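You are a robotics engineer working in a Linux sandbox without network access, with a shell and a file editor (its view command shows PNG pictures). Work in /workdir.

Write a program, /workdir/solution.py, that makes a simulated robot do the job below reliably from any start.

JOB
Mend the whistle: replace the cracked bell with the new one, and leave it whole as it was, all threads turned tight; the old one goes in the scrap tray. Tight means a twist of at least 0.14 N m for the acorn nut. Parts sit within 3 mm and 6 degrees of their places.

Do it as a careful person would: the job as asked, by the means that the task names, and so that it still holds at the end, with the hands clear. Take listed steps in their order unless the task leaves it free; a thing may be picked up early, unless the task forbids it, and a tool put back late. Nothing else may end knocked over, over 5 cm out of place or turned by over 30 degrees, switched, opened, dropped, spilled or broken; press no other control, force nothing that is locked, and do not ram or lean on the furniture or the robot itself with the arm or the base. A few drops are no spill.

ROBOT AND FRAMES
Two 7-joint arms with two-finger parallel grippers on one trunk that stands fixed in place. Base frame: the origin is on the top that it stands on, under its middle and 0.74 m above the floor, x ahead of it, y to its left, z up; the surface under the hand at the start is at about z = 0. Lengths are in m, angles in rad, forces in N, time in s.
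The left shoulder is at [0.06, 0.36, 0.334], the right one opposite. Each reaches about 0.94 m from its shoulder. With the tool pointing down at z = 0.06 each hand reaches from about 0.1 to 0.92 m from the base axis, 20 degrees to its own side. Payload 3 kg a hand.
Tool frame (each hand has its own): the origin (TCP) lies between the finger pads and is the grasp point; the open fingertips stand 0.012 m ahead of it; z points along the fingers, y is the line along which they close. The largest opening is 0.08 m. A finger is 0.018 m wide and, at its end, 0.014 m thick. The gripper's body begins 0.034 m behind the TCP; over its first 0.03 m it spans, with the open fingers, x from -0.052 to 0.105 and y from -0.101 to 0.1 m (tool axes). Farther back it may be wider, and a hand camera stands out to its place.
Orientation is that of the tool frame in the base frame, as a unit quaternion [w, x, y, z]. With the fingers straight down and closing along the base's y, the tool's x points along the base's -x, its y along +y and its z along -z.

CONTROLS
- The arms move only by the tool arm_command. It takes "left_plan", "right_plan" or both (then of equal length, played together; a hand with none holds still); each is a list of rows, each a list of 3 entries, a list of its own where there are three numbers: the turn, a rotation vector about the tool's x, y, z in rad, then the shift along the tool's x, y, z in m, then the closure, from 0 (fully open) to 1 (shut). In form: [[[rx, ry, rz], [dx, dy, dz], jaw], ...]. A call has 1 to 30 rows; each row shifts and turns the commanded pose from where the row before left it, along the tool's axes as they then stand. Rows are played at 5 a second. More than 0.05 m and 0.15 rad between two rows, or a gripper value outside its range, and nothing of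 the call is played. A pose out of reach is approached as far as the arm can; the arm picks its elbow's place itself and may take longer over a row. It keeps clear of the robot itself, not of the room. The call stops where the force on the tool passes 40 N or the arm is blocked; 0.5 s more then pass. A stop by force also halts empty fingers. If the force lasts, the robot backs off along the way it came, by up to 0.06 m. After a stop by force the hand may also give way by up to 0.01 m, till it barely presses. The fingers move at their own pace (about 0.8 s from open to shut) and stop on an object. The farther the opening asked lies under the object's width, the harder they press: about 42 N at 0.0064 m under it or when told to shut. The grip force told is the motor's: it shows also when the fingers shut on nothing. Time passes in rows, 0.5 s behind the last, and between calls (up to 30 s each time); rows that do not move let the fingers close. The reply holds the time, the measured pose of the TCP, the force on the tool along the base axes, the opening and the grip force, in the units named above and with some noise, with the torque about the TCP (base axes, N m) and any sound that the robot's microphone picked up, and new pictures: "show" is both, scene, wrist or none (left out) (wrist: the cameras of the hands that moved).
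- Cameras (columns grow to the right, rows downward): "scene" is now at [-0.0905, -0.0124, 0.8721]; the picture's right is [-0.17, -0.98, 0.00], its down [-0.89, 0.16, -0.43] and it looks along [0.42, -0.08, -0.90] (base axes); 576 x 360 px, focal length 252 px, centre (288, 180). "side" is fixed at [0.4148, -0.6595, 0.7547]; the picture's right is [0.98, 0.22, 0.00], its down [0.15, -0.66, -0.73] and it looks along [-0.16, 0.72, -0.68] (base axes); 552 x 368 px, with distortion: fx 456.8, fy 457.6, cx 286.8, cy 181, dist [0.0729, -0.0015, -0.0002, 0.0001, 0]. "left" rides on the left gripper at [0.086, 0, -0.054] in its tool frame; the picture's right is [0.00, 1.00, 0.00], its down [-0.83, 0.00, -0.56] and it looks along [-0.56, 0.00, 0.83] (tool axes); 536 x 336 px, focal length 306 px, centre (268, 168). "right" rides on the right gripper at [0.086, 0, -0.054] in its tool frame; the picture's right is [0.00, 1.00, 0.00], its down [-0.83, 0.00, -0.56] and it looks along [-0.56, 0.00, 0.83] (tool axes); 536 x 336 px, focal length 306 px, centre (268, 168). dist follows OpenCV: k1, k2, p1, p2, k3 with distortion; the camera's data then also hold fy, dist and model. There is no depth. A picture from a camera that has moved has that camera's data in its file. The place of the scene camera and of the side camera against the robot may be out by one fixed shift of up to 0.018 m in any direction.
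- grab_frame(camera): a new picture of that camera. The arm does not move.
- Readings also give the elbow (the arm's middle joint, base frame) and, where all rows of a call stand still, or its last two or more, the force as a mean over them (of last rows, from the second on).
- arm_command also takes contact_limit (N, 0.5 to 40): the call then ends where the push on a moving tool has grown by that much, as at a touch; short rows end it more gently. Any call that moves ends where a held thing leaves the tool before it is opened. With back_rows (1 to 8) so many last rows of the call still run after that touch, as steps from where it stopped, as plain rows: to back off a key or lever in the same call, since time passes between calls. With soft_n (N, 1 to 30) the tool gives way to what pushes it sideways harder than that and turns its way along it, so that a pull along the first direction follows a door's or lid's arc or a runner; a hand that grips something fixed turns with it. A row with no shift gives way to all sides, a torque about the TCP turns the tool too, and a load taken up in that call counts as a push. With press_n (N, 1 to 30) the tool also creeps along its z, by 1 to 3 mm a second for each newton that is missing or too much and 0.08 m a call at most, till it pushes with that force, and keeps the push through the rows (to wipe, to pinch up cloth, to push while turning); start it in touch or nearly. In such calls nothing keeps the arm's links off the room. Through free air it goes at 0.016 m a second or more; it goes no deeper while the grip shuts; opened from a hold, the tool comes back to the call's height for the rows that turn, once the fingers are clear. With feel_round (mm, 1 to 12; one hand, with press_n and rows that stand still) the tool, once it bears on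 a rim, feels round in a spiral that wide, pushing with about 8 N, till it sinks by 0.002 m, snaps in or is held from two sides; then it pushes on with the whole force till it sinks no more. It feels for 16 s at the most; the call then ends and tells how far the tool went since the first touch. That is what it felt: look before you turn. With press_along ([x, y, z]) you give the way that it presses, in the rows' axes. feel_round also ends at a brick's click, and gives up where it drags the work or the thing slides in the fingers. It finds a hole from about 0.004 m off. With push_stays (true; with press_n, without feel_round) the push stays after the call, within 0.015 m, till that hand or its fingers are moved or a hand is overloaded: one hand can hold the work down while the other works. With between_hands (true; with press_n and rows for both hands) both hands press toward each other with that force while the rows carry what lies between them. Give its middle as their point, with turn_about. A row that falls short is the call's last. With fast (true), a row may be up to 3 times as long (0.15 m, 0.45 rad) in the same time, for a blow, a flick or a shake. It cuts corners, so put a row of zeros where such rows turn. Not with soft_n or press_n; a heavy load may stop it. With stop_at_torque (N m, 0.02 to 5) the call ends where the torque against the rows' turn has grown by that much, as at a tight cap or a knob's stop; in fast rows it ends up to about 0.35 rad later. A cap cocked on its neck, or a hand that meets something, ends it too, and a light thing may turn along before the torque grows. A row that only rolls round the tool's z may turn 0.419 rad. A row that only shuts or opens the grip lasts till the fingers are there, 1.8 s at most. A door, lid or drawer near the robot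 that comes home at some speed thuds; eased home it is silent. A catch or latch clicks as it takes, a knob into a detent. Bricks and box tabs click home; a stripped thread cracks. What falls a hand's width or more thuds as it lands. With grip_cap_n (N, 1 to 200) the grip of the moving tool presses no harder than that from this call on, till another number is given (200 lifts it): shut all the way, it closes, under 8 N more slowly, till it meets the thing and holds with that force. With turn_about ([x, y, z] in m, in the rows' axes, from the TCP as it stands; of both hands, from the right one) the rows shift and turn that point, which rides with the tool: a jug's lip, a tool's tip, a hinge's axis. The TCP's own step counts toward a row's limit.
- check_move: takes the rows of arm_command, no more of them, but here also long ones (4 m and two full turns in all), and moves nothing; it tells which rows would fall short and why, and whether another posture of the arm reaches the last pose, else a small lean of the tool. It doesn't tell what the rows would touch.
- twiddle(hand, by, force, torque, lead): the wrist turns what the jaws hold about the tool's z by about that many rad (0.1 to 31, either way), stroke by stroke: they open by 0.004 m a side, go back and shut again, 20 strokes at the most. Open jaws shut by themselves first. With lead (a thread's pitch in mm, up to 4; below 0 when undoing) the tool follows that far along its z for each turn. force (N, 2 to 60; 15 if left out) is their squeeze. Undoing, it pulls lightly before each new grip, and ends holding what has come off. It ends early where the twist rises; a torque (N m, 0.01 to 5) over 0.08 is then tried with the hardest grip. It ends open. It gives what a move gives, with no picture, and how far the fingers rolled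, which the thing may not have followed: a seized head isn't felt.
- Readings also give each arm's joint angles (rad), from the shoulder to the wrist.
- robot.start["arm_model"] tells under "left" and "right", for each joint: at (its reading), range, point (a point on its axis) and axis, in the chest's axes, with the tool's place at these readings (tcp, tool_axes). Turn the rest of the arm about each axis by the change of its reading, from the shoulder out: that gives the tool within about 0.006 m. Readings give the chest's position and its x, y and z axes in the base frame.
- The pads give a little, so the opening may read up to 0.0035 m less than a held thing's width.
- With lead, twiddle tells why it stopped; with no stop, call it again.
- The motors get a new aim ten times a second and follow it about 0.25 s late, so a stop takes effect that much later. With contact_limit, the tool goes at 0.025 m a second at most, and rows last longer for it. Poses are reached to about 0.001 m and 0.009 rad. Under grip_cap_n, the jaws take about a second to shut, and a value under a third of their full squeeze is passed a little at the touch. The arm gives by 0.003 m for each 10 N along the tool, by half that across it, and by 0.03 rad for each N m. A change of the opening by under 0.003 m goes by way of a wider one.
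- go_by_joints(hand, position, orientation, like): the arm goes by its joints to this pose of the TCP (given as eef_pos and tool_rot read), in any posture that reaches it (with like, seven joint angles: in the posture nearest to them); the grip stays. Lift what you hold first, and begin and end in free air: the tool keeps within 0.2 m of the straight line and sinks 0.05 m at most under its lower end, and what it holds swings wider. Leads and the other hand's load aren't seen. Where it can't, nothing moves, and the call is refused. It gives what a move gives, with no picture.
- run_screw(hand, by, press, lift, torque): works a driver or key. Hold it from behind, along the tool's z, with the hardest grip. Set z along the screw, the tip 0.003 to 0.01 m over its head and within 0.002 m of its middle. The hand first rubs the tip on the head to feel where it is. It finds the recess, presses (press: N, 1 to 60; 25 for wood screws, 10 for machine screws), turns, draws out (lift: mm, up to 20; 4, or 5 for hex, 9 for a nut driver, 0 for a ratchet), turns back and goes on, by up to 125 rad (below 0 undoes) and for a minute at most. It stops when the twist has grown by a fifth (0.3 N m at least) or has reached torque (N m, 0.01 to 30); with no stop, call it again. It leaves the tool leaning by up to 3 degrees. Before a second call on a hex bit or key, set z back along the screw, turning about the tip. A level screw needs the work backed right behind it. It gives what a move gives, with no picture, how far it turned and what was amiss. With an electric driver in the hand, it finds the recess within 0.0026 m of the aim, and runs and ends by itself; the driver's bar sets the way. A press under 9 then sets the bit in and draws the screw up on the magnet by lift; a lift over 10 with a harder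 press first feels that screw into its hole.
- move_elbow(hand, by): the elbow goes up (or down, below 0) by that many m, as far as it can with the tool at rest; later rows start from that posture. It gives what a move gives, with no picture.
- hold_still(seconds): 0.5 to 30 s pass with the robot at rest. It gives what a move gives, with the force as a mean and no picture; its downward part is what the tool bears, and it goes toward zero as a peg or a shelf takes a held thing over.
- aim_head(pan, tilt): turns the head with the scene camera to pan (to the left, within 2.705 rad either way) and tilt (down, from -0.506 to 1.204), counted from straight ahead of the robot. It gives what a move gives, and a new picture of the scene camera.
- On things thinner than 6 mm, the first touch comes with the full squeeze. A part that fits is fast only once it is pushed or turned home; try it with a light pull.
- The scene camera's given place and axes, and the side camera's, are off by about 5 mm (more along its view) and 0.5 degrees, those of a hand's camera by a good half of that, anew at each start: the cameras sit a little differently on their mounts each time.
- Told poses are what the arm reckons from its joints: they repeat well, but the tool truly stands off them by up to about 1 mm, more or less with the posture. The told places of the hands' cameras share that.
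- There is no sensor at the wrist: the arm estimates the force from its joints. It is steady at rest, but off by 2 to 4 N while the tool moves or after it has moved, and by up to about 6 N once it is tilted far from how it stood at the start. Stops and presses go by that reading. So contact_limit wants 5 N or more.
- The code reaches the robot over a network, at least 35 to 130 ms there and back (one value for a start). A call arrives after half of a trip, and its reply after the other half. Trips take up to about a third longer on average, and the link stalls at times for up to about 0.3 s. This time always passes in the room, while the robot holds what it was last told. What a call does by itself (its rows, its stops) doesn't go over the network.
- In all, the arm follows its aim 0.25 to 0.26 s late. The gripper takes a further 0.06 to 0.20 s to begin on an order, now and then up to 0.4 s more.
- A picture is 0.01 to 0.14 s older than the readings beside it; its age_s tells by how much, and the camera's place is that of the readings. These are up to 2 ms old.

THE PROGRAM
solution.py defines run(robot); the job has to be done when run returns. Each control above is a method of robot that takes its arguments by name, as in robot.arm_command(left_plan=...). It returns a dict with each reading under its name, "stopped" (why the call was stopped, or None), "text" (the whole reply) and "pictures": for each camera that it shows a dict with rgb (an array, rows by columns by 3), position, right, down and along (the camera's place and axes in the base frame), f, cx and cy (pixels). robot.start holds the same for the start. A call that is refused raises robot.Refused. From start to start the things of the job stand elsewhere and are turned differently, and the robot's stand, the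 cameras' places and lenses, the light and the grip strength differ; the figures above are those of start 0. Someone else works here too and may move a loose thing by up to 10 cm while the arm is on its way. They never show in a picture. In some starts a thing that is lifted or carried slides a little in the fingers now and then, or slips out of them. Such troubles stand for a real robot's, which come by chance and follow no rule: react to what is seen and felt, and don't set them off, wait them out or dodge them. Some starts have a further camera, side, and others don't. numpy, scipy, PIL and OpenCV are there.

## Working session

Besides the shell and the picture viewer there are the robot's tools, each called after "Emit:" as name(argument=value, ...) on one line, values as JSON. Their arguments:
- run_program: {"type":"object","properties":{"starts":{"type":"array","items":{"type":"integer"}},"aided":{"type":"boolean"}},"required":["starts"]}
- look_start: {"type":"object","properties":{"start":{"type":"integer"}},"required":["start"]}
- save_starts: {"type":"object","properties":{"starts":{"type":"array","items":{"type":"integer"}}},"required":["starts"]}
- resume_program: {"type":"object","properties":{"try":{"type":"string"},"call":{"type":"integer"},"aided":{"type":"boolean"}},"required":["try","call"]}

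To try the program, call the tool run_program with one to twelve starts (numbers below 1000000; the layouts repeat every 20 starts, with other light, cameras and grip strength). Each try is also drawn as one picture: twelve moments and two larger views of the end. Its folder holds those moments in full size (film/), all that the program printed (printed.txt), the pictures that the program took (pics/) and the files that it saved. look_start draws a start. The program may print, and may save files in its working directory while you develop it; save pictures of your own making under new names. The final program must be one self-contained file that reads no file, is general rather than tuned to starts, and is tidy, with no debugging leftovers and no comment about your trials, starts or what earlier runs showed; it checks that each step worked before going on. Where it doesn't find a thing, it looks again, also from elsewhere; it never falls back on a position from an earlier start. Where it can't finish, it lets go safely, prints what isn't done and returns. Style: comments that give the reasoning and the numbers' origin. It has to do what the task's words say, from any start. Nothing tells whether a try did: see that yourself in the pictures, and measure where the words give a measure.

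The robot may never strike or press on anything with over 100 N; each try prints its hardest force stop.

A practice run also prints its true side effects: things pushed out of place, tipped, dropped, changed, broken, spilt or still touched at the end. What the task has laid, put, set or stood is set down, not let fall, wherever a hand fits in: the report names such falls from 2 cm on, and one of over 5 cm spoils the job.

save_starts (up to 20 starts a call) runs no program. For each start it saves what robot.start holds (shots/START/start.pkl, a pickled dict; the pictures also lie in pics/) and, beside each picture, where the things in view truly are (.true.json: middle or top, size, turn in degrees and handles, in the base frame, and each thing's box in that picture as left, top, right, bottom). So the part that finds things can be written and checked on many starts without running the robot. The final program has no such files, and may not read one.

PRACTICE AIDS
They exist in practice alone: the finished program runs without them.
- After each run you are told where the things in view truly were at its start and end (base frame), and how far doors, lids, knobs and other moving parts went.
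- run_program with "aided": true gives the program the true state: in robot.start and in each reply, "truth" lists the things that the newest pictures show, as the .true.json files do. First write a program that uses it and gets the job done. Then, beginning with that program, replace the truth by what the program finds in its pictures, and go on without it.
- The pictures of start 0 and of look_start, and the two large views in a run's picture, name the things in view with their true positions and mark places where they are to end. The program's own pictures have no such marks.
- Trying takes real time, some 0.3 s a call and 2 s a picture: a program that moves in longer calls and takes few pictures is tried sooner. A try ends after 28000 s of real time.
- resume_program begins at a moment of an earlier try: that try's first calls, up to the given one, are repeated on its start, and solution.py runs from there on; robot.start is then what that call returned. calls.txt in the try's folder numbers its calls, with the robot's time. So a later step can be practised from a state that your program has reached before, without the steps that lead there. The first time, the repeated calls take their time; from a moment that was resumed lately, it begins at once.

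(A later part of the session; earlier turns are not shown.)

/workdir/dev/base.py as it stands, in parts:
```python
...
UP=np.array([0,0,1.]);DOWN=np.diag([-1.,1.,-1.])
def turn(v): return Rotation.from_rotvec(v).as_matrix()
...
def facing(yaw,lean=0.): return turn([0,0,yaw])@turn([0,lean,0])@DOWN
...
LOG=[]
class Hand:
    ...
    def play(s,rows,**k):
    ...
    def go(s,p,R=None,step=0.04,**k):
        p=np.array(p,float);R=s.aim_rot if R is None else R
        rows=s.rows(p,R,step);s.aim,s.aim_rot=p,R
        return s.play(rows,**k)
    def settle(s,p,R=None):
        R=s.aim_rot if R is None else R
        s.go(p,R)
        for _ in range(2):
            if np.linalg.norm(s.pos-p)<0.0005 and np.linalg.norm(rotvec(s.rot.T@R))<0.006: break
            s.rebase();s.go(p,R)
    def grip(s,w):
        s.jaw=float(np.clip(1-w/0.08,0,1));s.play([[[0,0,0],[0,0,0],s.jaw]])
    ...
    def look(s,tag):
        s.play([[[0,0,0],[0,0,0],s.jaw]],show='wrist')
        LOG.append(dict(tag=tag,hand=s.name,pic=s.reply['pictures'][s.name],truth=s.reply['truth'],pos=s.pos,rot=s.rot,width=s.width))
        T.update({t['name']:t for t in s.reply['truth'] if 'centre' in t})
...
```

Emit:
run_program(starts=[2,3,9,12], aided=true)

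```text
start 2: the program ran to its end; ended at 403 s after 308 calls; force stops 0; side effects: none; picture: runs/013_start2/film.png
truly, at the start (base frame, m): new bell middle [0.376, 0.206, 0.036], turned -106.0 degrees; lock collar middle [0.31, 0.07, 0.147], turned -90.0 degrees; acorn nut middle [0.31, 0.07, 0.167], turned -90.0 degrees; cracked bell middle [0.31, 0.07, 0.116], turned -90.0 degrees; scrap tray top [0.3, -0.08, 0.013], turned 90.0 degrees; leaflet middle [0.547, 0.078, 0.133], turned -82.0 degrees
truly, at the end (base frame, m): new bell middle [0.311, 0.07, 0.116], turned -107.0 degrees; lock collar middle [0.311, 0.07, 0.148], turned -76.0 degrees; acorn nut middle [0.311, 0.07, 0.17], turned 99.0 degrees; cracked bell middle [0.301, -0.08, 0.04], turned -90.0 degrees; scrap tray top [0.3, -0.08, 0.013], turned 90.0 degrees; whistle body middle [0.311, 0.069, 0.085], turned -90.0 degrees; whistle board middle [0.3, 0.07, 0.005], turned -90.0 degrees; leaflet middle [0.547, 0.078, 0.133], turned -82.0 degrees; scrap tray middle [0.3, -0.08, 0.023], turned -90.0 degrees
e on the tool changed by as muc []
   inhand lifted cracked bell 190.2 [ 0.2 -0.3 43.3] 0 0.0418
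put cracked bell [ 0.3   -0.08   0.056] 0.0
   inhand put cracked bell 194.7 [ 0.5 -0.3 43.3] 0 0.0418
   stop 197.3 [ 0.3009 -0.0801  0.056 ] stopped in row 7 (right hand): the force on the tool changed by as muc []
pick new bell [0.376 0.206 0.052] 0.0
   inhand lifted new bell 223.4 [-0.5 -0.2 43. ] 0 0.0417
   inhand over new bell 227.9 [-0.2  0.  43.4] 0 0.0417
   inhand near new bell 231.2 [ 0.3 -0.2 43.8] 0 0.0417
   stop 238.4 [0.3105 0.0701 0.1324] stopped in row 20 (right hand): the force on the tool changed by as mu []
   inhand seated new bell 239.2 [ 0.4 -0.1 43.4] 0 0.0417
new bell {'name': 'new bell', 'centre': [0.31, 0.07, 0.116], 'size': [0.042, 0.042, 0.054], 'yaw': -106.0, 'tilt': 0, 'foot_top_z': [0.089, 0.143]}
pick lock collar [0.285  0.25   0.0223] -0.3926990816987241
   inhand lifted lock collar 262.2 [-0.3  0.4 12.8] 0 0.0231
   inhand over lock collar 267.4 [ 0.1 -0.3 12.7] 0 0.0231
   inhand near lock collar 270.6 [-0.5 -0.3 12.8] 0 0.0231
   stop 274.2 [0.3099 0.0712 0.1713] stopped in row 3 (right hand): the force on the tool changed by as muc []
   inhand seated lock collar 275.0 [-0.3 -0.1 12.9] 1 0.0231
lock collar {'name': 'lock collar', 'centre': [0.31, 0.069, 0.148], 'size': [0.024, 0.024, 0.009], 'yaw': -75.0, 'tilt': 0, 'foot_top_z': [0.143, 0.152]}
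pick acorn nut [0.226  0.129  0.0222] -0.3926990816987241
   inhand lifted acorn nut 298.9 [-0.5  0.1 13.1] 1 0.0211
   inhand over acorn nut 302.9 [-0.2  0.1 12.7] 0 0.0211
   inhand near acorn nut 304.6 [ 0.1 -0.1 12.6] 0 0.0211
   stop 306.7 [0.3103 0.0699 0.1719] stopped in row 3 (right hand): the force on the tool changed by as muc []
   inhand seated acorn nut 307.5 [ 0.3  0.1 12.9] 0 0.0209
free? False
   stop 369.6 [0.3097 0.0697 0.1676] stopped in row 4 (right hand): the torque grew by the amount asked; th []
seat 7 369.6 [ -0.3  -0.3 167.6] [-1.8, 0.6, 0.8] 19.7 nut 175.0 0.17 0 body -90.0 [ 0. -1.] 0.0209
final 379.9 [  0.1   0.1 165.3] [-1.4, -4.8, 7.1] 20.2 nut 152.0 0.17 0 body -90.0 [ 0. -1.] 0.0213
final 390.2 [  0.4   0.1 165.3] [-2.1, -4.1, 10.1] 19.5 nut 129.0 0.17 0 body -90.0 [0. 0.] 0.0211
check -0.50 398.2 [ -0.1   0.2 165.3] [-4.0, -0.2, 6.9] 20.5 nut 99.0 0.17 0 body -90.0 [ 1. -1.] 0.0213
END [('acorn nut', [0.311, 0.07, 0.17], 0), ('lock collar', [0.311, 0.07, 0.148], 0), ('new bell', [0.311, 0.07, 0.116], 0), ('cracked bell', [0.301, -0.08, 0.04], 0)]

start 3: the program crashed; ended at 248 s after 181 calls; force stops 0; side effects: none; picture: runs/013_start3/film.png
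truly, at the start (base frame, m): new bell middle [0.184, 0.168, 0.036], turned 73.0 degrees; lock collar middle [0.26, 0.07, 0.147], turned -90.0 degrees; acorn nut middle [0.26, 0.07, 0.167], turned -90.0 degrees; cracked bell middle [0.26, 0.07, 0.116], turned -90.0 degrees; scrap tray top [0.25, -0.08, 0.013], turned 90.0 degrees; leaflet middle [0.477, 0.027, 0.133], turned -93.0 degrees
truly, at the end (base frame, m): new bell middle [0.26, 0.069, 0.138], turned 96.0 degrees; lock collar middle [0.176, 0.026, 0.014], turned -42.0 degrees; acorn nut middle [0.296, 0.25, 0.024], turned -101.0 degrees; cracked bell middle [0.249, -0.08, 0.04], turned -86.0 degrees; scrap tray top [0.25, -0.08, 0.013], turned 90.0 degrees; whistle body middle [0.26, 0.068, 0.085], turned -86.0 degrees; whistle board middle [0.25, 0.07, 0.005], turned -90.0 degrees; leaflet middle [0.477, 0.027, 0.133], turned -93.0 degrees; scrap tray middle [0.25, -0.08, 0.023], turned -90.0 degrees
undo 33.4 [ -0.1  -0.6 166.2] [2.8, -1.8, -0.7] 41.8 nut 81.0 0.168 0 body -90.0 [ 0. -1.] 0.0208
off 12 132.8 [  0.5  -0.5 175.8] [0.4, 0.6, -0.3] 41.7 nut -12.0 0.178 0 body -86.0 [ 0. -1.] 0.0211
   inhand lifted acorn nut 137.5 [ 0.1 -0.  12. ] 0 0.0211
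put acorn nut [0.295  0.25   0.0222] 0.0
   inhand put acorn nut 142.8 [ 0.7  0.1 14.5] 0 0.0208
   stop 145.4 [0.2957 0.25   0.0233] stopped in row 6 (right hand): the force on the tool changed by as muc []
   inhand lifted lock collar 163.2 [-0.9  0.  13.4] 0 0.0228
put lock collar [0.175  0.025  0.0218] 0.7853981633974484
   inhand put lock collar 167.6 [-0.1 -0.  12.5] 0 0.0228
   stop 170.1 [0.1748 0.0248 0.0222] stopped in row 6 (right hand): the force on the tool changed by as muc []
   inhand lifted cracked bell 190.4 [-0.3  0.7 41.7] 0 0.0416
put cracked bell [ 0.25  -0.08   0.056] 0.0
   inhand put cracked bell 194.7 [-0.5 -0.  42.6] 0 0.0416
   stop 197.5 [ 0.2496 -0.0802  0.0553] stopped in row 7 (right hand): the force on the tool changed by as muc []
pick new bell [0.184 0.168 0.052] -0.3926990816987241
   inhand lifted new bell 223.4 [-0.   0.4 42.7] 1 0.0416
   inhand over new bell 227.5 [ 0.6  0.3 42.3] 1 0.0416
   inhand near new bell 230.7 [ 0.5  0.5 41.9] 1 0.0416
   stop 237.9 [0.2603 0.0692 0.1316] stopped in row 20 (right hand): the force on the tool changed by as mu []
   inhand seated new bell 238.7 [ 0.3  0.1 42.6] 1 0.0416
new bell {'name': 'new bell', 'centre': [0.26, 0.069, 0.138], 'size': [0.042, 0.042, 0.054], 'yaw': 96.0, 'tilt': 20, 'foot_top_z': [0.105, 0.172]}
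pick lock collar None False
Traceback (most recent call last):
  File "solution.py", line 84, in run
    try: job(robot)
         ~~~^^^^^^^
  File "solution.py", line 188, in job
    pick(h,n);fit(h,n,seat);h.holds=None
    ~~~~^^^^^
  File "solution.py", line 137, in pick
    h.go([*h.aim[:2],0.235]);h.grip(0.08);h.go([*p[:2],0.235],R);h.look('above '+n)
                                                 ~^^^^
TypeError: 'NoneType' object is not subscriptable

start 9: the program ran to its end; ended at 366 s after 271 calls; force stops 0; side effects: wh cracked was dropped, not set down; picture: runs/013_start9/film.png
truly, at the start (base frame, m): new bell middle [0.217, -0.017, 0.036], turned -102.0 degrees; lock collar middle [0.31, -0.08, 0.147], turned -90.0 degrees; acorn nut middle [0.31, -0.08, 0.167], turned -90.0 degrees; cracked bell middle [0.31, -0.08, 0.116], turned -90.0 degrees; scrap tray top [0.3, -0.23, 0.013], turned 90.0 degrees; leaflet middle [0.532, -0.015, 0.133], turned -90.0 degrees; whistle body middle [0.31, -0.081, 0.085], turned -90.0 degrees; scrap tray middle [0.3, -0.23, 0.023], turned -90.0 degrees; whistle board middle [0.3, -0.08, 0.005], turned -90.0 degrees
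truly, at the end (base frame, m): new bell middle [0.311, -0.079, 0.116], turned -79.0 degrees; lock collar middle [0.311, -0.08, 0.148], turned -90.0 degrees; acorn nut middle [0.31, -0.08, 0.174], turned 43.0 degrees; cracked bell middle [0.301, -0.231, 0.04], turned -90.0 degrees; scrap tray top [0.3, -0.23, 0.013], turned 90.0 degrees; whistle body middle [0.31, -0.08, 0.085], turned -90.0 degrees; whistle board middle [0.3, -0.08, 0.005], turned -90.0 degrees; leaflet middle [0.532, -0.015, 0.133], turned -90.0 degrees; scrap tray middle [0.3, -0.23, 0.023], turned -90.0 degrees
collar 173.5 [-0.1  0.4 13.2] 0 0.0232
   stop 176.3 [0.2544 0.1297 0.0219] stopped in row 7 (right hand): the force on the tool changed by as muc []
   inhand lifted cracked bell 196.6 [ 0.2  0.1 43.6] 0 0.042
put cracked bell [ 0.3   -0.23   0.056] 0.0
   inhand put cracked bell 200.9 [-0.5 -0.1 43.4] 0 0.042
pick new bell [ 0.217 -0.017  0.052] -0.3926990816987241
   inhand lifted new bell 230.3 [-0.7  0.2 42.7] 0 0.0415
   inhand over new bell 234.3 [-0.3 -0.1 42.9] 0 0.0415
   inhand near new bell 237.6 [-0.  -0.3 42.2] 0 0.0415
   stop 243.4 [ 0.3093 -0.0797  0.1315] stopped in row 20 (right hand): the force on the tool changed by as mu []
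   inhand seated new bell 244.2 [-0.6  0.7 42.5] 0 0.0415
new bell {'name': 'new bell', 'centre': [0.31, -0.08, 0.116], 'size': [0.042, 0.042, 0.054], 'yaw': -79.0, 'tilt': 0, 'foot_top_z': [0.089, 0.143]}
pick lock collar [0.255  0.13   0.0223] -0.3926990816987241
   inhand lifted lock collar 268.2 [ 0.1  0.6 14.1] 0 0.0232
   inhand over lock collar 273.2 [-0.2  0.3 13.9] 0 0.0232
   inhand near lock collar 276.5 [ 0.5  0.3 14. ] 1 0.0232
   stop 281.1 [ 0.3101 -0.0799  0.1569] stopped in row 7 (right hand): the force on the tool changed by as muc []
   inhand seated lock collar 282.0 [ 0.  -0.2 13.4] 0 0.0232
lock collar {'name': 'lock collar', 'centre': [0.31, -0.08, 0.148], 'size': [0.024, 0.024, 0.009], 'yaw': -90.0, 'tilt': 0, 'foot_top_z': [0.143, 0.152]}
pick acorn nut [0.33   0.07   0.0222] 0.0
   inhand lifted acorn nut 306.7 [-0.6  0.4 13. ] 0 0.021
   inhand over acorn nut 311.2 [-0.3  0.5 13.7] 0 0.021
   inhand near acorn nut 314.5 [-0.2  0.1 13.7] 1 0.021
   stop 318.2 [ 0.3092 -0.08    0.1731] stopped in row 3 (right hand): the force on the tool changed by as muc []
   inhand seated acorn nut 319.0 [-0.7  0.1 14.1] 0 0.021
   stop 333.0 [ 0.3099 -0.0802  0.1718] stopped in row 4 (right hand): the torque grew by the amount asked; th []
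seat 1 333.0 [ -0.1  -0.2 171.8] [-0.9, 0.1, 1.7] 26.2 nut 117.0 0.174 0 body -90.0 [ 0. -1.] 0.0213
final 345.0 [  0.9  -0.2 164.6] [-4.6, -3.3, 11.0] 26.1 nut 95.0 0.174 0 body -90.0 [0. 0.] 0.0208
final 354.4 [  0.5   0.3 166.5] [-2.6, -1.4, 10.1] 26.1 nut 72.0 0.174 0 body -90.0 [0. 0.] 0.0215
check -0.50 361.6 [  0.2   0.1 165.3] [-2.6, 0.6, 5.5] 26.4 nut 43.0 0.173 0 body -90.0 [0. 0.] 0.021
END [('acorn nut', [0.31, -0.08, 0.174], 0), ('lock collar', [0.311, -0.08, 0.148], 0), ('new bell', [0.311, -0.079, 0.116], 0), ('cracked bell', [0.301, -0.231, 0.04], 0)]

start 12: the program ran to its end; ended at 401 s after 303 calls; force stops 0; side effects: none; picture: runs/013_start12/film.png
truly, at the start (base frame, m): new bell middle [0.341, 0.152, 0.036], turned 153.0 degrees; lock collar middle [0.26, 0.02, 0.147], turned -90.0 degrees; acorn nut middle [0.26, 0.02, 0.167], turned -90.0 degrees; cracked bell middle [0.26, 0.02, 0.116], turned -90.0 degrees; scrap tray top [0.25, -0.13, 0.013], turned 90.0 degrees; leaflet middle [0.511, -0.028, 0.133], turned -89.0 degrees; scrap tray middle [0.25, -0.13, 0.023], turned -90.0 degrees; whistle body middle [0.26, 0.019, 0.085], turned -90.0 degrees
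truly, at the end (base frame, m): new bell middle [0.261, 0.02, 0.116], turned 153.0 degrees; lock collar middle [0.261, 0.02, 0.148], turned -90.0 degrees; acorn nut middle [0.261, 0.02, 0.171], turned 140.0 degrees; cracked bell middle [0.25, -0.13, 0.04], turned -89.0 degrees; scrap tray top [0.25, -0.13, 0.013], turned 90.0 degrees; whistle body middle [0.261, 0.019, 0.085], turned -90.0 degrees; whistle board middle [0.25, 0.02, 0.005], turned -90.0 degrees; scrap tray middle [0.25, -0.13, 0.023], turned -90.0 degrees; leaflet middle [0.511, -0.028, 0.133], turned -89.0 degrees
d): the force on the tool changed by as muc []
   inhand lifted cracked bell 186.4 [-1.   0.4 41.7] 0 0.0418
put cracked bell [ 0.25  -0.13   0.056] 0.0
   inhand put cracked bell 190.8 [-0.1  0.6 41.8] 0 0.0418
   stop 195.2 [ 0.2494 -0.1298  0.0552] stopped in row 7 (right hand): the force on the tool changed by as muc []
pick new bell [0.341 0.152 0.052] 0.0
   inhand lifted new bell 218.8 [-0.1 -0.2 43.1] 0 0.0418
   inhand over new bell 223.1 [ 0.   0.  42.8] 0 0.0418
   inhand near new bell 226.1 [-0.1  0.4 43. ] 0 0.0418
   stop 233.2 [0.2596 0.0197 0.1319] stopped in row 20 (right hand): the force on the tool changed by as mu []
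   inhand seated new bell 233.9 [-0.1  0.6 42.9] 1 0.0418
new bell {'name': 'new bell', 'centre': [0.26, 0.02, 0.116], 'size': [0.042, 0.042, 0.054], 'yaw': 153.0, 'tilt': 0, 'foot_top_z': [0.089, 0.143]}
pick lock collar [0.234  0.216  0.0223] 0.0
   inhand lifted lock collar 258.3 [-0.6 -0.1 13.1] 0 0.0228
   inhand over lock collar 263.2 [ 0.1  0.1 13.6] 0 0.0228
   inhand near lock collar 266.3 [ 0.3 -0.3 13.1] 0 0.0228
   stop 270.7 [0.26   0.0203 0.1565] stopped in row 7 (right hand): the force on the tool changed by as muc []
   inhand seated lock collar 271.5 [ 0.1 -0.2 13. ] 0 0.0228
lock collar {'name': 'lock collar', 'centre': [0.26, 0.02, 0.148], 'size': [0.024, 0.024, 0.009], 'yaw': -89.0, 'tilt': 0, 'foot_top_z': [0.143, 0.152]}
pick acorn nut [0.175  0.08   0.0222] -0.3926990816987241
   inhand lifted acorn nut 295.8 [ 0.2 -0.1 13.6] 0 0.0209
   inhand over acorn nut 299.6 [-0.5  0.1 13.1] 0 0.0209
   inhand near acorn nut 302.6 [ 0.3 -0.4 13.9] 0 0.0209
   stop 306.1 [0.2601 0.0197 0.1728] stopped in row 3 (right hand): the force on the tool changed by as muc []
   inhand seated acorn nut 306.9 [ 0.1  0.2 13.8] 0 0.0209
free? False
   stop 369.3 [0.2606 0.0203 0.1689] stopped in row 9 (right hand): the torque grew by the amount asked; th []
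seat 5 369.3 [  0.6   0.3 168.9] [-0.6, -1.7, 1.9] 43.0 nut -145.0 0.172 0 body -90.0 [ 0. -1.] 0.0211
final 379.4 [  0.3   0.6 165.6] [-3.3, -4.6, 9.8] 43.5 nut -168.0 0.171 0 body -90.0 [1. 0.] 0.0211
final 389.5 [  0.    0.5 166. ] [-1.3, 1.7, 8.8] 43.5 nut 169.0 0.171 0 body -90.0 [ 1. -1.] 0.0211
check -0.50 397.2 [  0.2   0.4 165. ] [-0.2, -1.0, 5.4] 42.9 nut 140.0 0.171 0 body -90.0 [ 1. -1.] 0.0211
END [('acorn nut', [0.261, 0.02, 0.171], 0), ('lock collar', [0.261, 0.02, 0.148], 0), ('new bell', [0.261, 0.02, 0.116], 0), ('cracked bell', [0.25, -0.13, 0.04], 0)]
```

```bash
cd /workdir; for s in 2 9 12; do head -2 runs/013_start$s/printed.txt | cut -c1-200; done; cat > dev/log.py <<'E'
import pickle,sys,cv2,numpy as np
def load(d): return pickle.load(open(f'/workdir/runs/{d}/log.pkl','rb'))
def show(items,out='/tmp/a.png',cols=3,sc=1):
    ims=[]
    for e in items:
        i=cv2.resize(e['pic']['rgb'][...,::-1].copy(),None,fx=sc,fy=sc,interpolation=cv2.INTER_CUBIC if sc>1 else cv2.INTER_AREA);cv2.putText(i,e['tag'],(3,12),0,0.45,(0,255,255),1);ims.append(i)
    while len(ims)%cols: ims.append(ims[0]*0)
    cv2.imwrite(out,np.vstack([np.hstack(ims[i:i+cols]) for i in range(0,len(ims),cols)]))
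E
cd dev; python3 -c "
from log import *
a=load('013_start3');b=load('013_start9')
x=[e for e in a if e['tag'] in('near new bell','seated new bell','fitted new bell')]+[e for e in b if e['tag'] in('put cracked bell','placed cracked bell','survey')]
for e in x: print(e['tag'],e['pos'],e['width'],[(t['name'],t['centre'],t['tilt']) for t in e['truth'] if 'bell' in t['name']])
show(x,sc=0.9)
"; sed -n '150,181p' ../runs/013_start3/calls.txt | cut -d' ' -f1,2 | tr '\n' ';'; grep -n -E ' (19[6-9]|20[0-9])\.' ../runs/013_start9/calls.txt | tr '\n' ';'
```

```text
undo 33.6 [ -0.1  -0.1 165.9] [-1.1, 1.8, -3.6] 19.6 nut 72.0 0.167 0 body -90.0 [ 0. -1.] 0.0211
off 12 131.9 [  0.   -0.5 175.9] [-0.1, 0.3, 0.4] 20.2 nut -31.0 0.178 0 body -90.0 [ 0. -1.] 0.0209
undo 36.9 [  0.   -0.4 166.5] [-0.2, -1.5, -1.3] 25.8 nut 81.0 0.168 0 body -90.0 [ 0. -1.] 0.0213
off 12 139.6 [ -0.4   0.2 175.8] [-1.5, 0.8, 0.2] 25.8 nut -17.0 0.178 1 body -90.0 [ 0. -1.] 0.021
undo 34.8 [ -0.2   0.6 166.7] [2.1, 3.2, 0.8] 43.2 nut 82.0 0.168 0 body -90.0 [ 0. -1.] 0.0209
off 12 132.3 [  0.   -0.1 175.9] [-0.4, -1.5, 0.0] 43.1 nut -14.0 0.177 0 body -89.0 [ 0. -1.] 0.0209
near new bell [0.2603 0.0686 0.2059] 0.0416 [('new bell', [0.26, 0.069, 0.191], 1), ('cracked bell', [0.249, -0.08, 0.04], 0)]
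seated new bell [0.2604 0.0692 0.1316] 0.0416 [('new bell', [0.26, 0.069, 0.116], 1), ('cracked bell', [0.249, -0.08, 0.04], 0)]
fitted new bell [0.2607 0.0677 0.1898] 0.0574 [('new bell', [0.26, 0.069, 0.138], 20), ('cracked bell', [0.249, -0.08, 0.04], 0)]
survey [0.3302 0.0294 0.4202] 0.08 [('new bell', [0.217, -0.017, 0.036], 0), ('cracked bell', [0.31, -0.08, 0.116], 0)]
put cracked bell [ 0.3002 -0.2308  0.1614] 0.042 [('new bell', [0.217, -0.017, 0.036], 0), ('cracked bell', [0.301, -0.231, 0.145], 0)]
placed cracked bell [ 0.3005 -0.2304  0.2311] 0.058 [('new bell', [0.217, -0.017, 0.036], 0), ('cracked bell', [0.3, -0.231, 0.04], 0)]
150 213.3;151 214.3;152 216.9;153 217.7;154 218.5;155 219.3;156 220.1;157 221.8;158 222.6;159 223.4;160 225.2;161 226.8;162 227.5;163 228.3;164 229.1;165 229.9;166 230.7;167 231.5;168 232.3;169 233.1;170 237.9;171 238.7;172 239.9;173 240.9;174 241.7;175 242.7;176 243.6;177 244.6;178 245.4;179 246.4;180 247.2;181 248.0;126:126 196.6 s arm_command;127:127 196.7 s check_move;128:128 198.9 s arm_command;129:129 200.1 s arm_command;130:130 200.9 s arm_command;131:131 201.7 s arm_command;132:132 203.9 s arm_command;133:133 205.1 s arm_command;134:134 206.2 s arm_command;135:135 207.0 s arm_command;136:136 208.2 s arm_command;137:137 209.2 s arm_command;
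```

View /tmp/a.png

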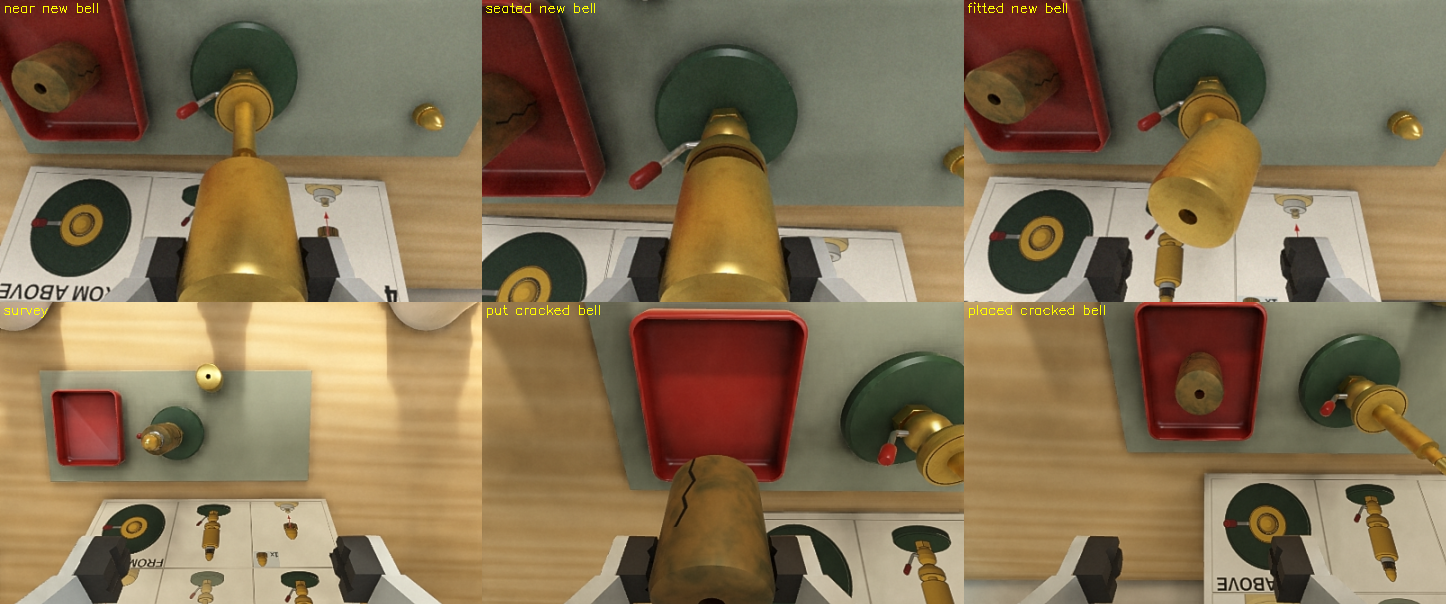

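```bash
cd /workdir/dev; cat base.py > ../solution.py; cat >> ../solution.py <<'E'
def run(robot):
    h=Hand(robot,'right');h.jaw=1
    def st(tag):
        r=h.reply;t={x['name']:x for x in r['truth']}
        print(tag,r['t'],h.pos,r['right_force'],h.width,r['right_finger_force'],t['new bell']['centre'],t['new bell']['tilt'])
    print(robot.start['t'],h.pos,h.width,robot.start['right_force'])
    h.grip(0.058);st('open')
    h.go([0.26,0.069,0.19]);st('up')
    h.look('x');st('look')
    for k in range(5):
        h.go([0.2603,0.0692,0.134]);h.settle(np.array([0.2603,0.0692,0.132]));h.grip(0);h.go(h.aim+UP*0.005);h.go(h.aim-UP*0.01,step=0.004,contact_limit=7);st('seat')
        h.grip(0.058);st('open');h.go([0.26,0.069,0.19]);st('up')
E
```

```text
(no output)
```

Emit:
resume_program(try="013_start3", call=171, aided=true)

```text
start 3: the program ran to its end; ended at 286 s after 46 calls; force stops 0; side effects: none; picture: runs/014_start3/film.png
truly, at the start (base frame, m): new bell middle [0.184, 0.168, 0.036], turned 73.0 degrees; lock collar middle [0.26, 0.07, 0.147], turned -90.0 degrees; acorn nut middle [0.26, 0.07, 0.167], turned -90.0 degrees; cracked bell middle [0.26, 0.07, 0.116], turned -90.0 degrees; scrap tray top [0.25, -0.08, 0.013], turned 90.0 degrees; leaflet middle [0.477, 0.027, 0.133], turned -93.0 degrees
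truly, at the end (base frame, m): new bell middle [0.26, 0.07, 0.116], turned 98.0 degrees; lock collar middle [0.176, 0.026, 0.014], turned -42.0 degrees; acorn nut middle [0.296, 0.25, 0.024], turned -101.0 degrees; cracked bell middle [0.249, -0.08, 0.04], turned -86.0 degrees; scrap tray top [0.25, -0.08, 0.013], turned 90.0 degrees; whistle body middle [0.26, 0.069, 0.085], turned -86.0 degrees; whistle board middle [0.25, 0.07, 0.005], turned -90.0 degrees; scrap tray middle [0.25, -0.08, 0.023], turned -90.0 degrees; leaflet middle [0.477, 0.027, 0.133], turned -93.0 degrees
238.7 [0.2602 0.0691 0.1316] 0.0416 [-3.0, 0.6, 0.5]
open 239.9 [0.2607 0.0702 0.1328] [-1.9, 2.9, 1.5] 0.0571 0.1 [0.261, 0.064, 0.118] 3
up 240.9 [0.2602 0.0673 0.1903] [0.3, -1.2, -0.5] 0.0574 0.1 [0.26, 0.069, 0.138] 21
look 241.7 [0.2602 0.0676 0.1901] [0.4, -1.2, -0.4] 0.0574 0.1 [0.26, 0.069, 0.138] 21
   stop 249.1 [0.2602 0.0687 0.1259] stopped in row 3 (right hand): the force on the tool changed by as muc []
seat 249.1 [0.2602 0.0687 0.1259] [-0.8, 0.9, 1.0] 0.0416 42.1 [0.26, 0.069, 0.129] 1
open 250.1 [0.2602 0.0687 0.1259] [-0.4, 1.5, 0.8] 0.0584 0.2 [0.26, 0.07, 0.116] 0
up 251.1 [0.2596 0.0685 0.1901] [0.1, -0.3, -0.8] 0.0584 0.0 [0.26, 0.07, 0.116] 0
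   stop 258.2 [0.2609 0.069  0.1321] stopped in row 3 (right hand): the force on the tool changed by as muc []
seat 258.2 [0.2609 0.069  0.1321] [-0.5, -0.8, 0.0] 0.0416 42.1 [0.26, 0.069, 0.116] 0
open 259.2 [0.2598 0.0687 0.1322] [-0.9, -0.9, -0.4] 0.0584 0.0 [0.26, 0.069, 0.116] 0
up 260.2 [0.2598 0.0681 0.1899] [1.1, 0.1, -1.5] 0.0584 0.1 [0.26, 0.069, 0.116] 0
   stop 267.5 [0.2607 0.0695 0.1321] stopped in row 3 (right hand): the force on the tool changed by as muc []
seat 267.5 [0.2607 0.0695 0.1321] [-0.3, 0.0, 1.1] 0.0416 42.0 [0.26, 0.07, 0.116] 0
open 268.5 [0.2607 0.0695 0.1321] [-0.1, 0.2, 0.3] 0.0584 0.0 [0.26, 0.07, 0.116] 0
up 269.4 [0.2604 0.0687 0.1898] [0.9, 0.3, -1.5] 0.0584 0.1 [0.26, 0.07, 0.116] 0
   stop 274.8 [0.261  0.069  0.1321] stopped in row 3 (right hand): the force on the tool changed by as muc []
seat 274.8 [0.261  0.069  0.1321] [0.1, -1.0, 1.1] 0.0413 42.8 [0.26, 0.069, 0.116] 0
open 275.8 [0.261 0.069 0.132] [-0.2, -1.2, 1.0] 0.0584 0.0 [0.26, 0.069, 0.116] 0
up 276.8 [0.2596 0.0686 0.1896] [0.3, 0.5, 0.3] 0.0584 0.1 [0.26, 0.069, 0.116] 0
   stop 284.0 [0.2606 0.0697 0.1327] stopped in row 3 (right hand): the force on the tool changed by as muc []
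seat 284.0 [0.2606 0.0697 0.1327] [-0.8, -1.1, 1.5] 0.0416 42.2 [0.26, 0.07, 0.116] 0
open 284.9 [0.2606 0.0697 0.1327] [-0.8, 0.0, 0.4] 0.0574 0.1 [0.26, 0.07, 0.116] 0
up 285.9 [0.2602 0.0691 0.1895] [0.5, -0.3, -2.5] 0.0574 0.1 [0.26, 0.07, 0.116] 0
```

```bash
cd /workdir; D=$(ls -d runs/* | tail -1); echo $D; head -8 $D/printed.txt | cut -c1-200
```

```text
runs/014_start3
238.7 [0.2602 0.0691 0.1316] 0.0416 [-3.0, 0.6, 0.5]
open 239.9 [0.2607 0.0702 0.1328] [-1.9, 2.9, 1.5] 0.0571 0.1 [0.261, 0.064, 0.118] 3
up 240.9 [0.2602 0.0673 0.1903] [0.3, -1.2, -0.5] 0.0574 0.1 [0.26, 0.069, 0.138] 21
look 241.7 [0.2602 0.0676 0.1901] [0.4, -1.2, -0.4] 0.0574 0.1 [0.26, 0.069, 0.138] 21
   stop 249.1 [0.2602 0.0687 0.1259] stopped in row 3 (right hand): the force on the tool changed by as muc []
seat 249.1 [0.2602 0.0687 0.1259] [-0.8, 0.9, 1.0] 0.0416 42.1 [0.26, 0.069, 0.129] 1
open 250.1 [0.2602 0.0687 0.1259] [-0.4, 1.5, 0.8] 0.0584 0.2 [0.26, 0.07, 0.116] 0
up 251.1 [0.2596 0.0685 0.1901] [0.1, -0.3, -0.8] 0.0584 0.0 [0.26, 0.07, 0.116] 0
```

```bash
cd /workdir/dev; cat base.py > ../solution.py; cat >> ../solution.py <<'E'
T={}
def run(robot):
    L,h=Hand(robot,'left'),Hand(robot,'right')
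    L.go([*L.aim[:2],0.4]);L.go([0.40,0.55,0.40],DOWN)
    h.go([*h.aim[:2],0.42]);h.go([0.33,0.03,0.42],facing(0,0.45));h.look('survey')
    W=np.array(T['cracked bell']['centre'])*[1,1,0]
    h.go(W+UP*0.30,DOWN);h.look('cal')
    for y in(-1.2,1.2,0): h.go(W+UP*0.205,facing(y));h.look('cal')
    h.grip(0.036);h.go(W+UP*0.17);h.settle(W+UP*0.1655);h.look('around acorn nut')
    def screw(a,step=0.3):
        n=int(np.ceil(abs(a)/step));h.aim_rot=h.aim_rot@turn([0,0,a]);return [[[0,0,a/n],[0,0,0],h.jaw]]*n
    out=[]
    def st(tag,r=None):
        t={x['name']:x for x in h.reply['truth']}
        out.append('%s%s %d/%d'%(tag,'*' if r else '',t['acorn nut']['yaw']-t['whistle body']['yaw'],t['whistle body']['yaw']+90))
    import builtins;P=builtins.print;builtins.print=lambda *a:None
    h.grip(0);F=h.reply['right_finger_force'];h.play(screw(-0.2,0.05)+screw(-0.6));st('undo')
    r=h.play(screw(1.6,0.2),stop_at_torque=0.15);st('run',r)
    for k in range(3):
        h.grip(0.034);h.settle(W+UP*0.1657,facing(0.5));h.grip(0)
        if F>30: h.go(h.aim-UP*0.0025)
        r=h.play(screw(1.0,0.1),stop_at_torque=0.3);st('fin',r)
    for tq in(0.25,0.2,0.15):
        h.grip(0.034);h.settle(W+UP*0.1657,facing(0.2));h.grip(0)
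        r=h.play(screw(0.4,0.1),stop_at_torque=tq);st('t%.2f'%tq,r)
        if r: break
    h.grip(0.034);builtins.print=P
    print('F',F,' | '.join(out))
    pickle.dump(LOG,open('log.pkl','wb'))
E
```

```text
(no output)
```

Emit:
run_program(starts=[2,9,24,25,26,27], aided=true)

```text
start 2: the program ran to its end; ended at 82 s after 59 calls; force stops 0; side effects: none; picture: runs/015_start2/film.png
truly, at the start (base frame, m): new bell middle [0.376, 0.206, 0.036], turned -106.0 degrees; lock collar middle [0.31, 0.07, 0.147], turned -90.0 degrees; acorn nut middle [0.31, 0.07, 0.167], turned -90.0 degrees; cracked bell middle [0.31, 0.07, 0.116], turned -90.0 degrees; scrap tray top [0.3, -0.08, 0.013], turned 90.0 degrees; leaflet middle [0.547, 0.078, 0.133], turned -82.0 degrees
truly, at the end (base frame, m): new bell middle [0.376, 0.206, 0.036], turned -106.0 degrees; lock collar middle [0.311, 0.07, 0.147], turned -93.0 degrees; acorn nut middle [0.311, 0.07, 0.167], turned -98.0 degrees; cracked bell middle [0.311, 0.07, 0.116], turned -93.0 degrees; scrap tray top [0.3, -0.08, 0.013], turned 90.0 degrees; whistle body middle [0.311, 0.069, 0.085], turned -92.0 degrees; whistle board middle [0.3, 0.07, 0.005], turned -90.0 degrees; scrap tray middle [0.3, -0.08, 0.023], turned -90.0 degrees; leaflet middle [0.547, 0.078, 0.133], turned -82.0 degrees
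F 19.3 undo 32/0 | run -4/0 | fin -5/0 | fin -5/0 | fin -6/0 | t0.25 -5/-1 | t0.20 -6/-2 | t0.15 -6/-2

start 9: the program ran to its end; ended at 58 s after 38 calls; force stops 0; side effects: none; picture: runs/015_start9/film.png
truly, at the start (base frame, m): new bell middle [0.217, -0.017, 0.036], turned -102.0 degrees; lock collar middle [0.31, -0.08, 0.147], turned -90.0 degrees; acorn nut middle [0.31, -0.08, 0.167], turned -90.0 degrees; cracked bell middle [0.31, -0.08, 0.116], turned -90.0 degrees; scrap tray top [0.3, -0.23, 0.013], turned 90.0 degrees; leaflet middle [0.532, -0.015, 0.133], turned -90.0 degrees; whistle body middle [0.31, -0.081, 0.085], turned -90.0 degrees; scrap tray middle [0.3, -0.23, 0.023], turned -90.0 degrees; whistle board middle [0.3, -0.08, 0.005], turned -90.0 degrees
truly, at the end (base frame, m): new bell middle [0.217, -0.017, 0.036], turned -102.0 degrees; lock collar middle [0.31, -0.08, 0.147], turned -92.0 degrees; acorn nut middle [0.31, -0.08, 0.167], turned -100.0 degrees; cracked bell middle [0.31, -0.08, 0.116], turned -92.0 degrees; scrap tray top [0.3, -0.23, 0.013], turned 90.0 degrees; whistle body middle [0.31, -0.08, 0.085], turned -91.0 degrees; whistle board middle [0.3, -0.08, 0.005], turned -90.0 degrees; scrap tray middle [0.3, -0.23, 0.023], turned -90.0 degrees; leaflet middle [0.532, -0.015, 0.133], turned -90.0 degrees
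F 26.2 undo 46/0 | run* 5/0 | fin -8/-1 | fin* -9/-1 | fin* -9/-1 | t0.25* -9/-1

start 24: the program ran to its end; ended at 67 s after 49 calls; force stops 0; side effects: none; picture: runs/015_start24/film.png
truly, at the start (base frame, m): new bell middle [0.369, 0.185, 0.036], turned -175.0 degrees; lock collar middle [0.36, 0.02, 0.147], turned -90.0 degrees; acorn nut middle [0.36, 0.02, 0.167], turned -90.0 degrees; cracked bell middle [0.36, 0.02, 0.116], turned -90.0 degrees; scrap tray top [0.35, -0.13, 0.013], turned 90.0 degrees; leaflet middle [0.58, 0.047, 0.133], turned -94.0 degrees
truly, at the end (base frame, m): new bell middle [0.369, 0.185, 0.036], turned -175.0 degrees; lock collar middle [0.36, 0.02, 0.147], turned -103.0 degrees; acorn nut middle [0.36, 0.02, 0.167], turned -132.0 degrees; cracked bell middle [0.36, 0.02, 0.116], turned -103.0 degrees; scrap tray top [0.35, -0.13, 0.013], turned 90.0 degrees; whistle body middle [0.36, 0.019, 0.085], turned -102.0 degrees; whistle board middle [0.35, 0.02, 0.005], turned -90.0 degrees; scrap tray middle [0.35, -0.13, 0.023], turned -90.0 degrees; leaflet middle [0.58, 0.047, 0.133], turned -94.0 degrees
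F 35.8 undo 46/0 | run -10/-7 | fin -30/-8 | fin* -30/-8 | fin -30/-10 | t0.25* -30/-12

start 25: the program ran to its end; ended at 63 s after 50 calls; force stops 0; side effects: none; picture: runs/015_start25/film.png
truly, at the start (base frame, m): new bell middle [0.349, 0.24, 0.036], turned 144.0 degrees; lock collar middle [0.36, 0.02, 0.147], turned -90.0 degrees; acorn nut middle [0.36, 0.02, 0.167], turned -90.0 degrees; cracked bell middle [0.36, 0.02, 0.116], turned -90.0 degrees; scrap tray top [0.35, -0.13, 0.013], turned 90.0 degrees; leaflet middle [0.585, 0.053, 0.133], turned -95.0 degrees; scrap tray middle [0.35, -0.13, 0.023], turned -90.0 degrees; whistle body middle [0.36, 0.019, 0.085], turned -90.0 degrees
truly, at the end (base frame, m): new bell middle [0.349, 0.24, 0.036], turned 144.0 degrees; lock collar middle [0.36, 0.019, 0.147], turned -93.0 degrees; acorn nut middle [0.36, 0.019, 0.167], turned -110.0 degrees; cracked bell middle [0.36, 0.019, 0.116], turned -92.0 degrees; scrap tray top [0.35, -0.13, 0.013], turned 90.0 degrees; whistle body middle [0.36, 0.018, 0.085], turned -92.0 degrees; whistle board middle [0.35, 0.02, 0.005], turned -90.0 degrees; scrap tray middle [0.35, -0.13, 0.023], turned -90.0 degrees; leaflet middle [0.585, 0.053, 0.133], turned -95.0 degrees
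F 37.9 undo 46/0 | run* 3/0 | fin* -6/-1 | fin* -8/-1 | fin* -17/-1 | t0.25* -18/-2

start 26: the program ran to its end; ended at 60 s after 46 calls; force stops 0; side effects: none; picture: runs/015_start26/film.png
truly, at the start (base frame, m): new bell middle [0.369, 0.118, 0.036], turned 115.0 degrees; lock collar middle [0.36, -0.08, 0.147], turned -90.0 degrees; acorn nut middle [0.36, -0.08, 0.167], turned -90.0 degrees; cracked bell middle [0.36, -0.08, 0.116], turned -90.0 degrees; scrap tray top [0.35, -0.23, 0.013], turned 90.0 degrees; leaflet middle [0.573, -0.206, 0.133], turned -87.0 degrees; whistle body middle [0.36, -0.081, 0.085], turned -90.0 degrees; scrap tray middle [0.35, -0.23, 0.023], turned -90.0 degrees
truly, at the end (base frame, m): new bell middle [0.369, 0.118, 0.036], turned 115.0 degrees; lock collar middle [0.36, -0.08, 0.147], turned -91.0 degrees; acorn nut middle [0.36, -0.08, 0.167], turned -103.0 degrees; cracked bell middle [0.36, -0.08, 0.116], turned -91.0 degrees; scrap tray top [0.35, -0.23, 0.013], turned 90.0 degrees; whistle body middle [0.36, -0.081, 0.085], turned -91.0 degrees; whistle board middle [0.35, -0.08, 0.005], turned -90.0 degrees; scrap tray middle [0.35, -0.23, 0.023], turned -90.0 degrees; leaflet middle [0.573, -0.206, 0.133], turned -87.0 degrees
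F 37.7 undo 46/0 | run* 3/0 | fin* -12/0 | fin* -12/0 | fin* -12/0 | t0.25* -12/-1

start 27: the program ran to its end; ended at 65 s after 47 calls; force stops 0; side effects: none; picture: runs/015_start27/film.png
truly, at the start (base frame, m): new bell middle [0.312, 0.233, 0.036], turned -141.0 degrees; lock collar middle [0.26, 0.07, 0.147], turned -90.0 degrees; acorn nut middle [0.26, 0.07, 0.167], turned -90.0 degrees; cracked bell middle [0.26, 0.07, 0.116], turned -90.0 degrees; scrap tray top [0.25, -0.08, 0.013], turned 90.0 degrees; leaflet middle [0.465, -0.009, 0.133], turned -90.0 degrees; whistle body middle [0.26, 0.069, 0.085], turned -90.0 degrees; scrap tray middle [0.25, -0.08, 0.023], turned -90.0 degrees
truly, at the end (base frame, m): new bell middle [0.312, 0.233, 0.036], turned -141.0 degrees; lock collar middle [0.26, 0.071, 0.147], turned -93.0 degrees; acorn nut middle [0.26, 0.071, 0.167], turned -128.0 degrees; cracked bell middle [0.26, 0.071, 0.116], turned -92.0 degrees; scrap tray top [0.25, -0.08, 0.013], turned 90.0 degrees; whistle body middle [0.26, 0.07, 0.085], turned -91.0 degrees; whistle board middle [0.25, 0.07, 0.005], turned -90.0 degrees; scrap tray middle [0.25, -0.08, 0.023], turned -90.0 degrees; leaflet middle [0.465, -0.009, 0.133], turned -90.0 degrees
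F 36.9 undo 46/0 | run* -7/0 | fin* -10/-1 | fin -36/-1 | fin* -37/-1 | t0.25* -37/-1
```

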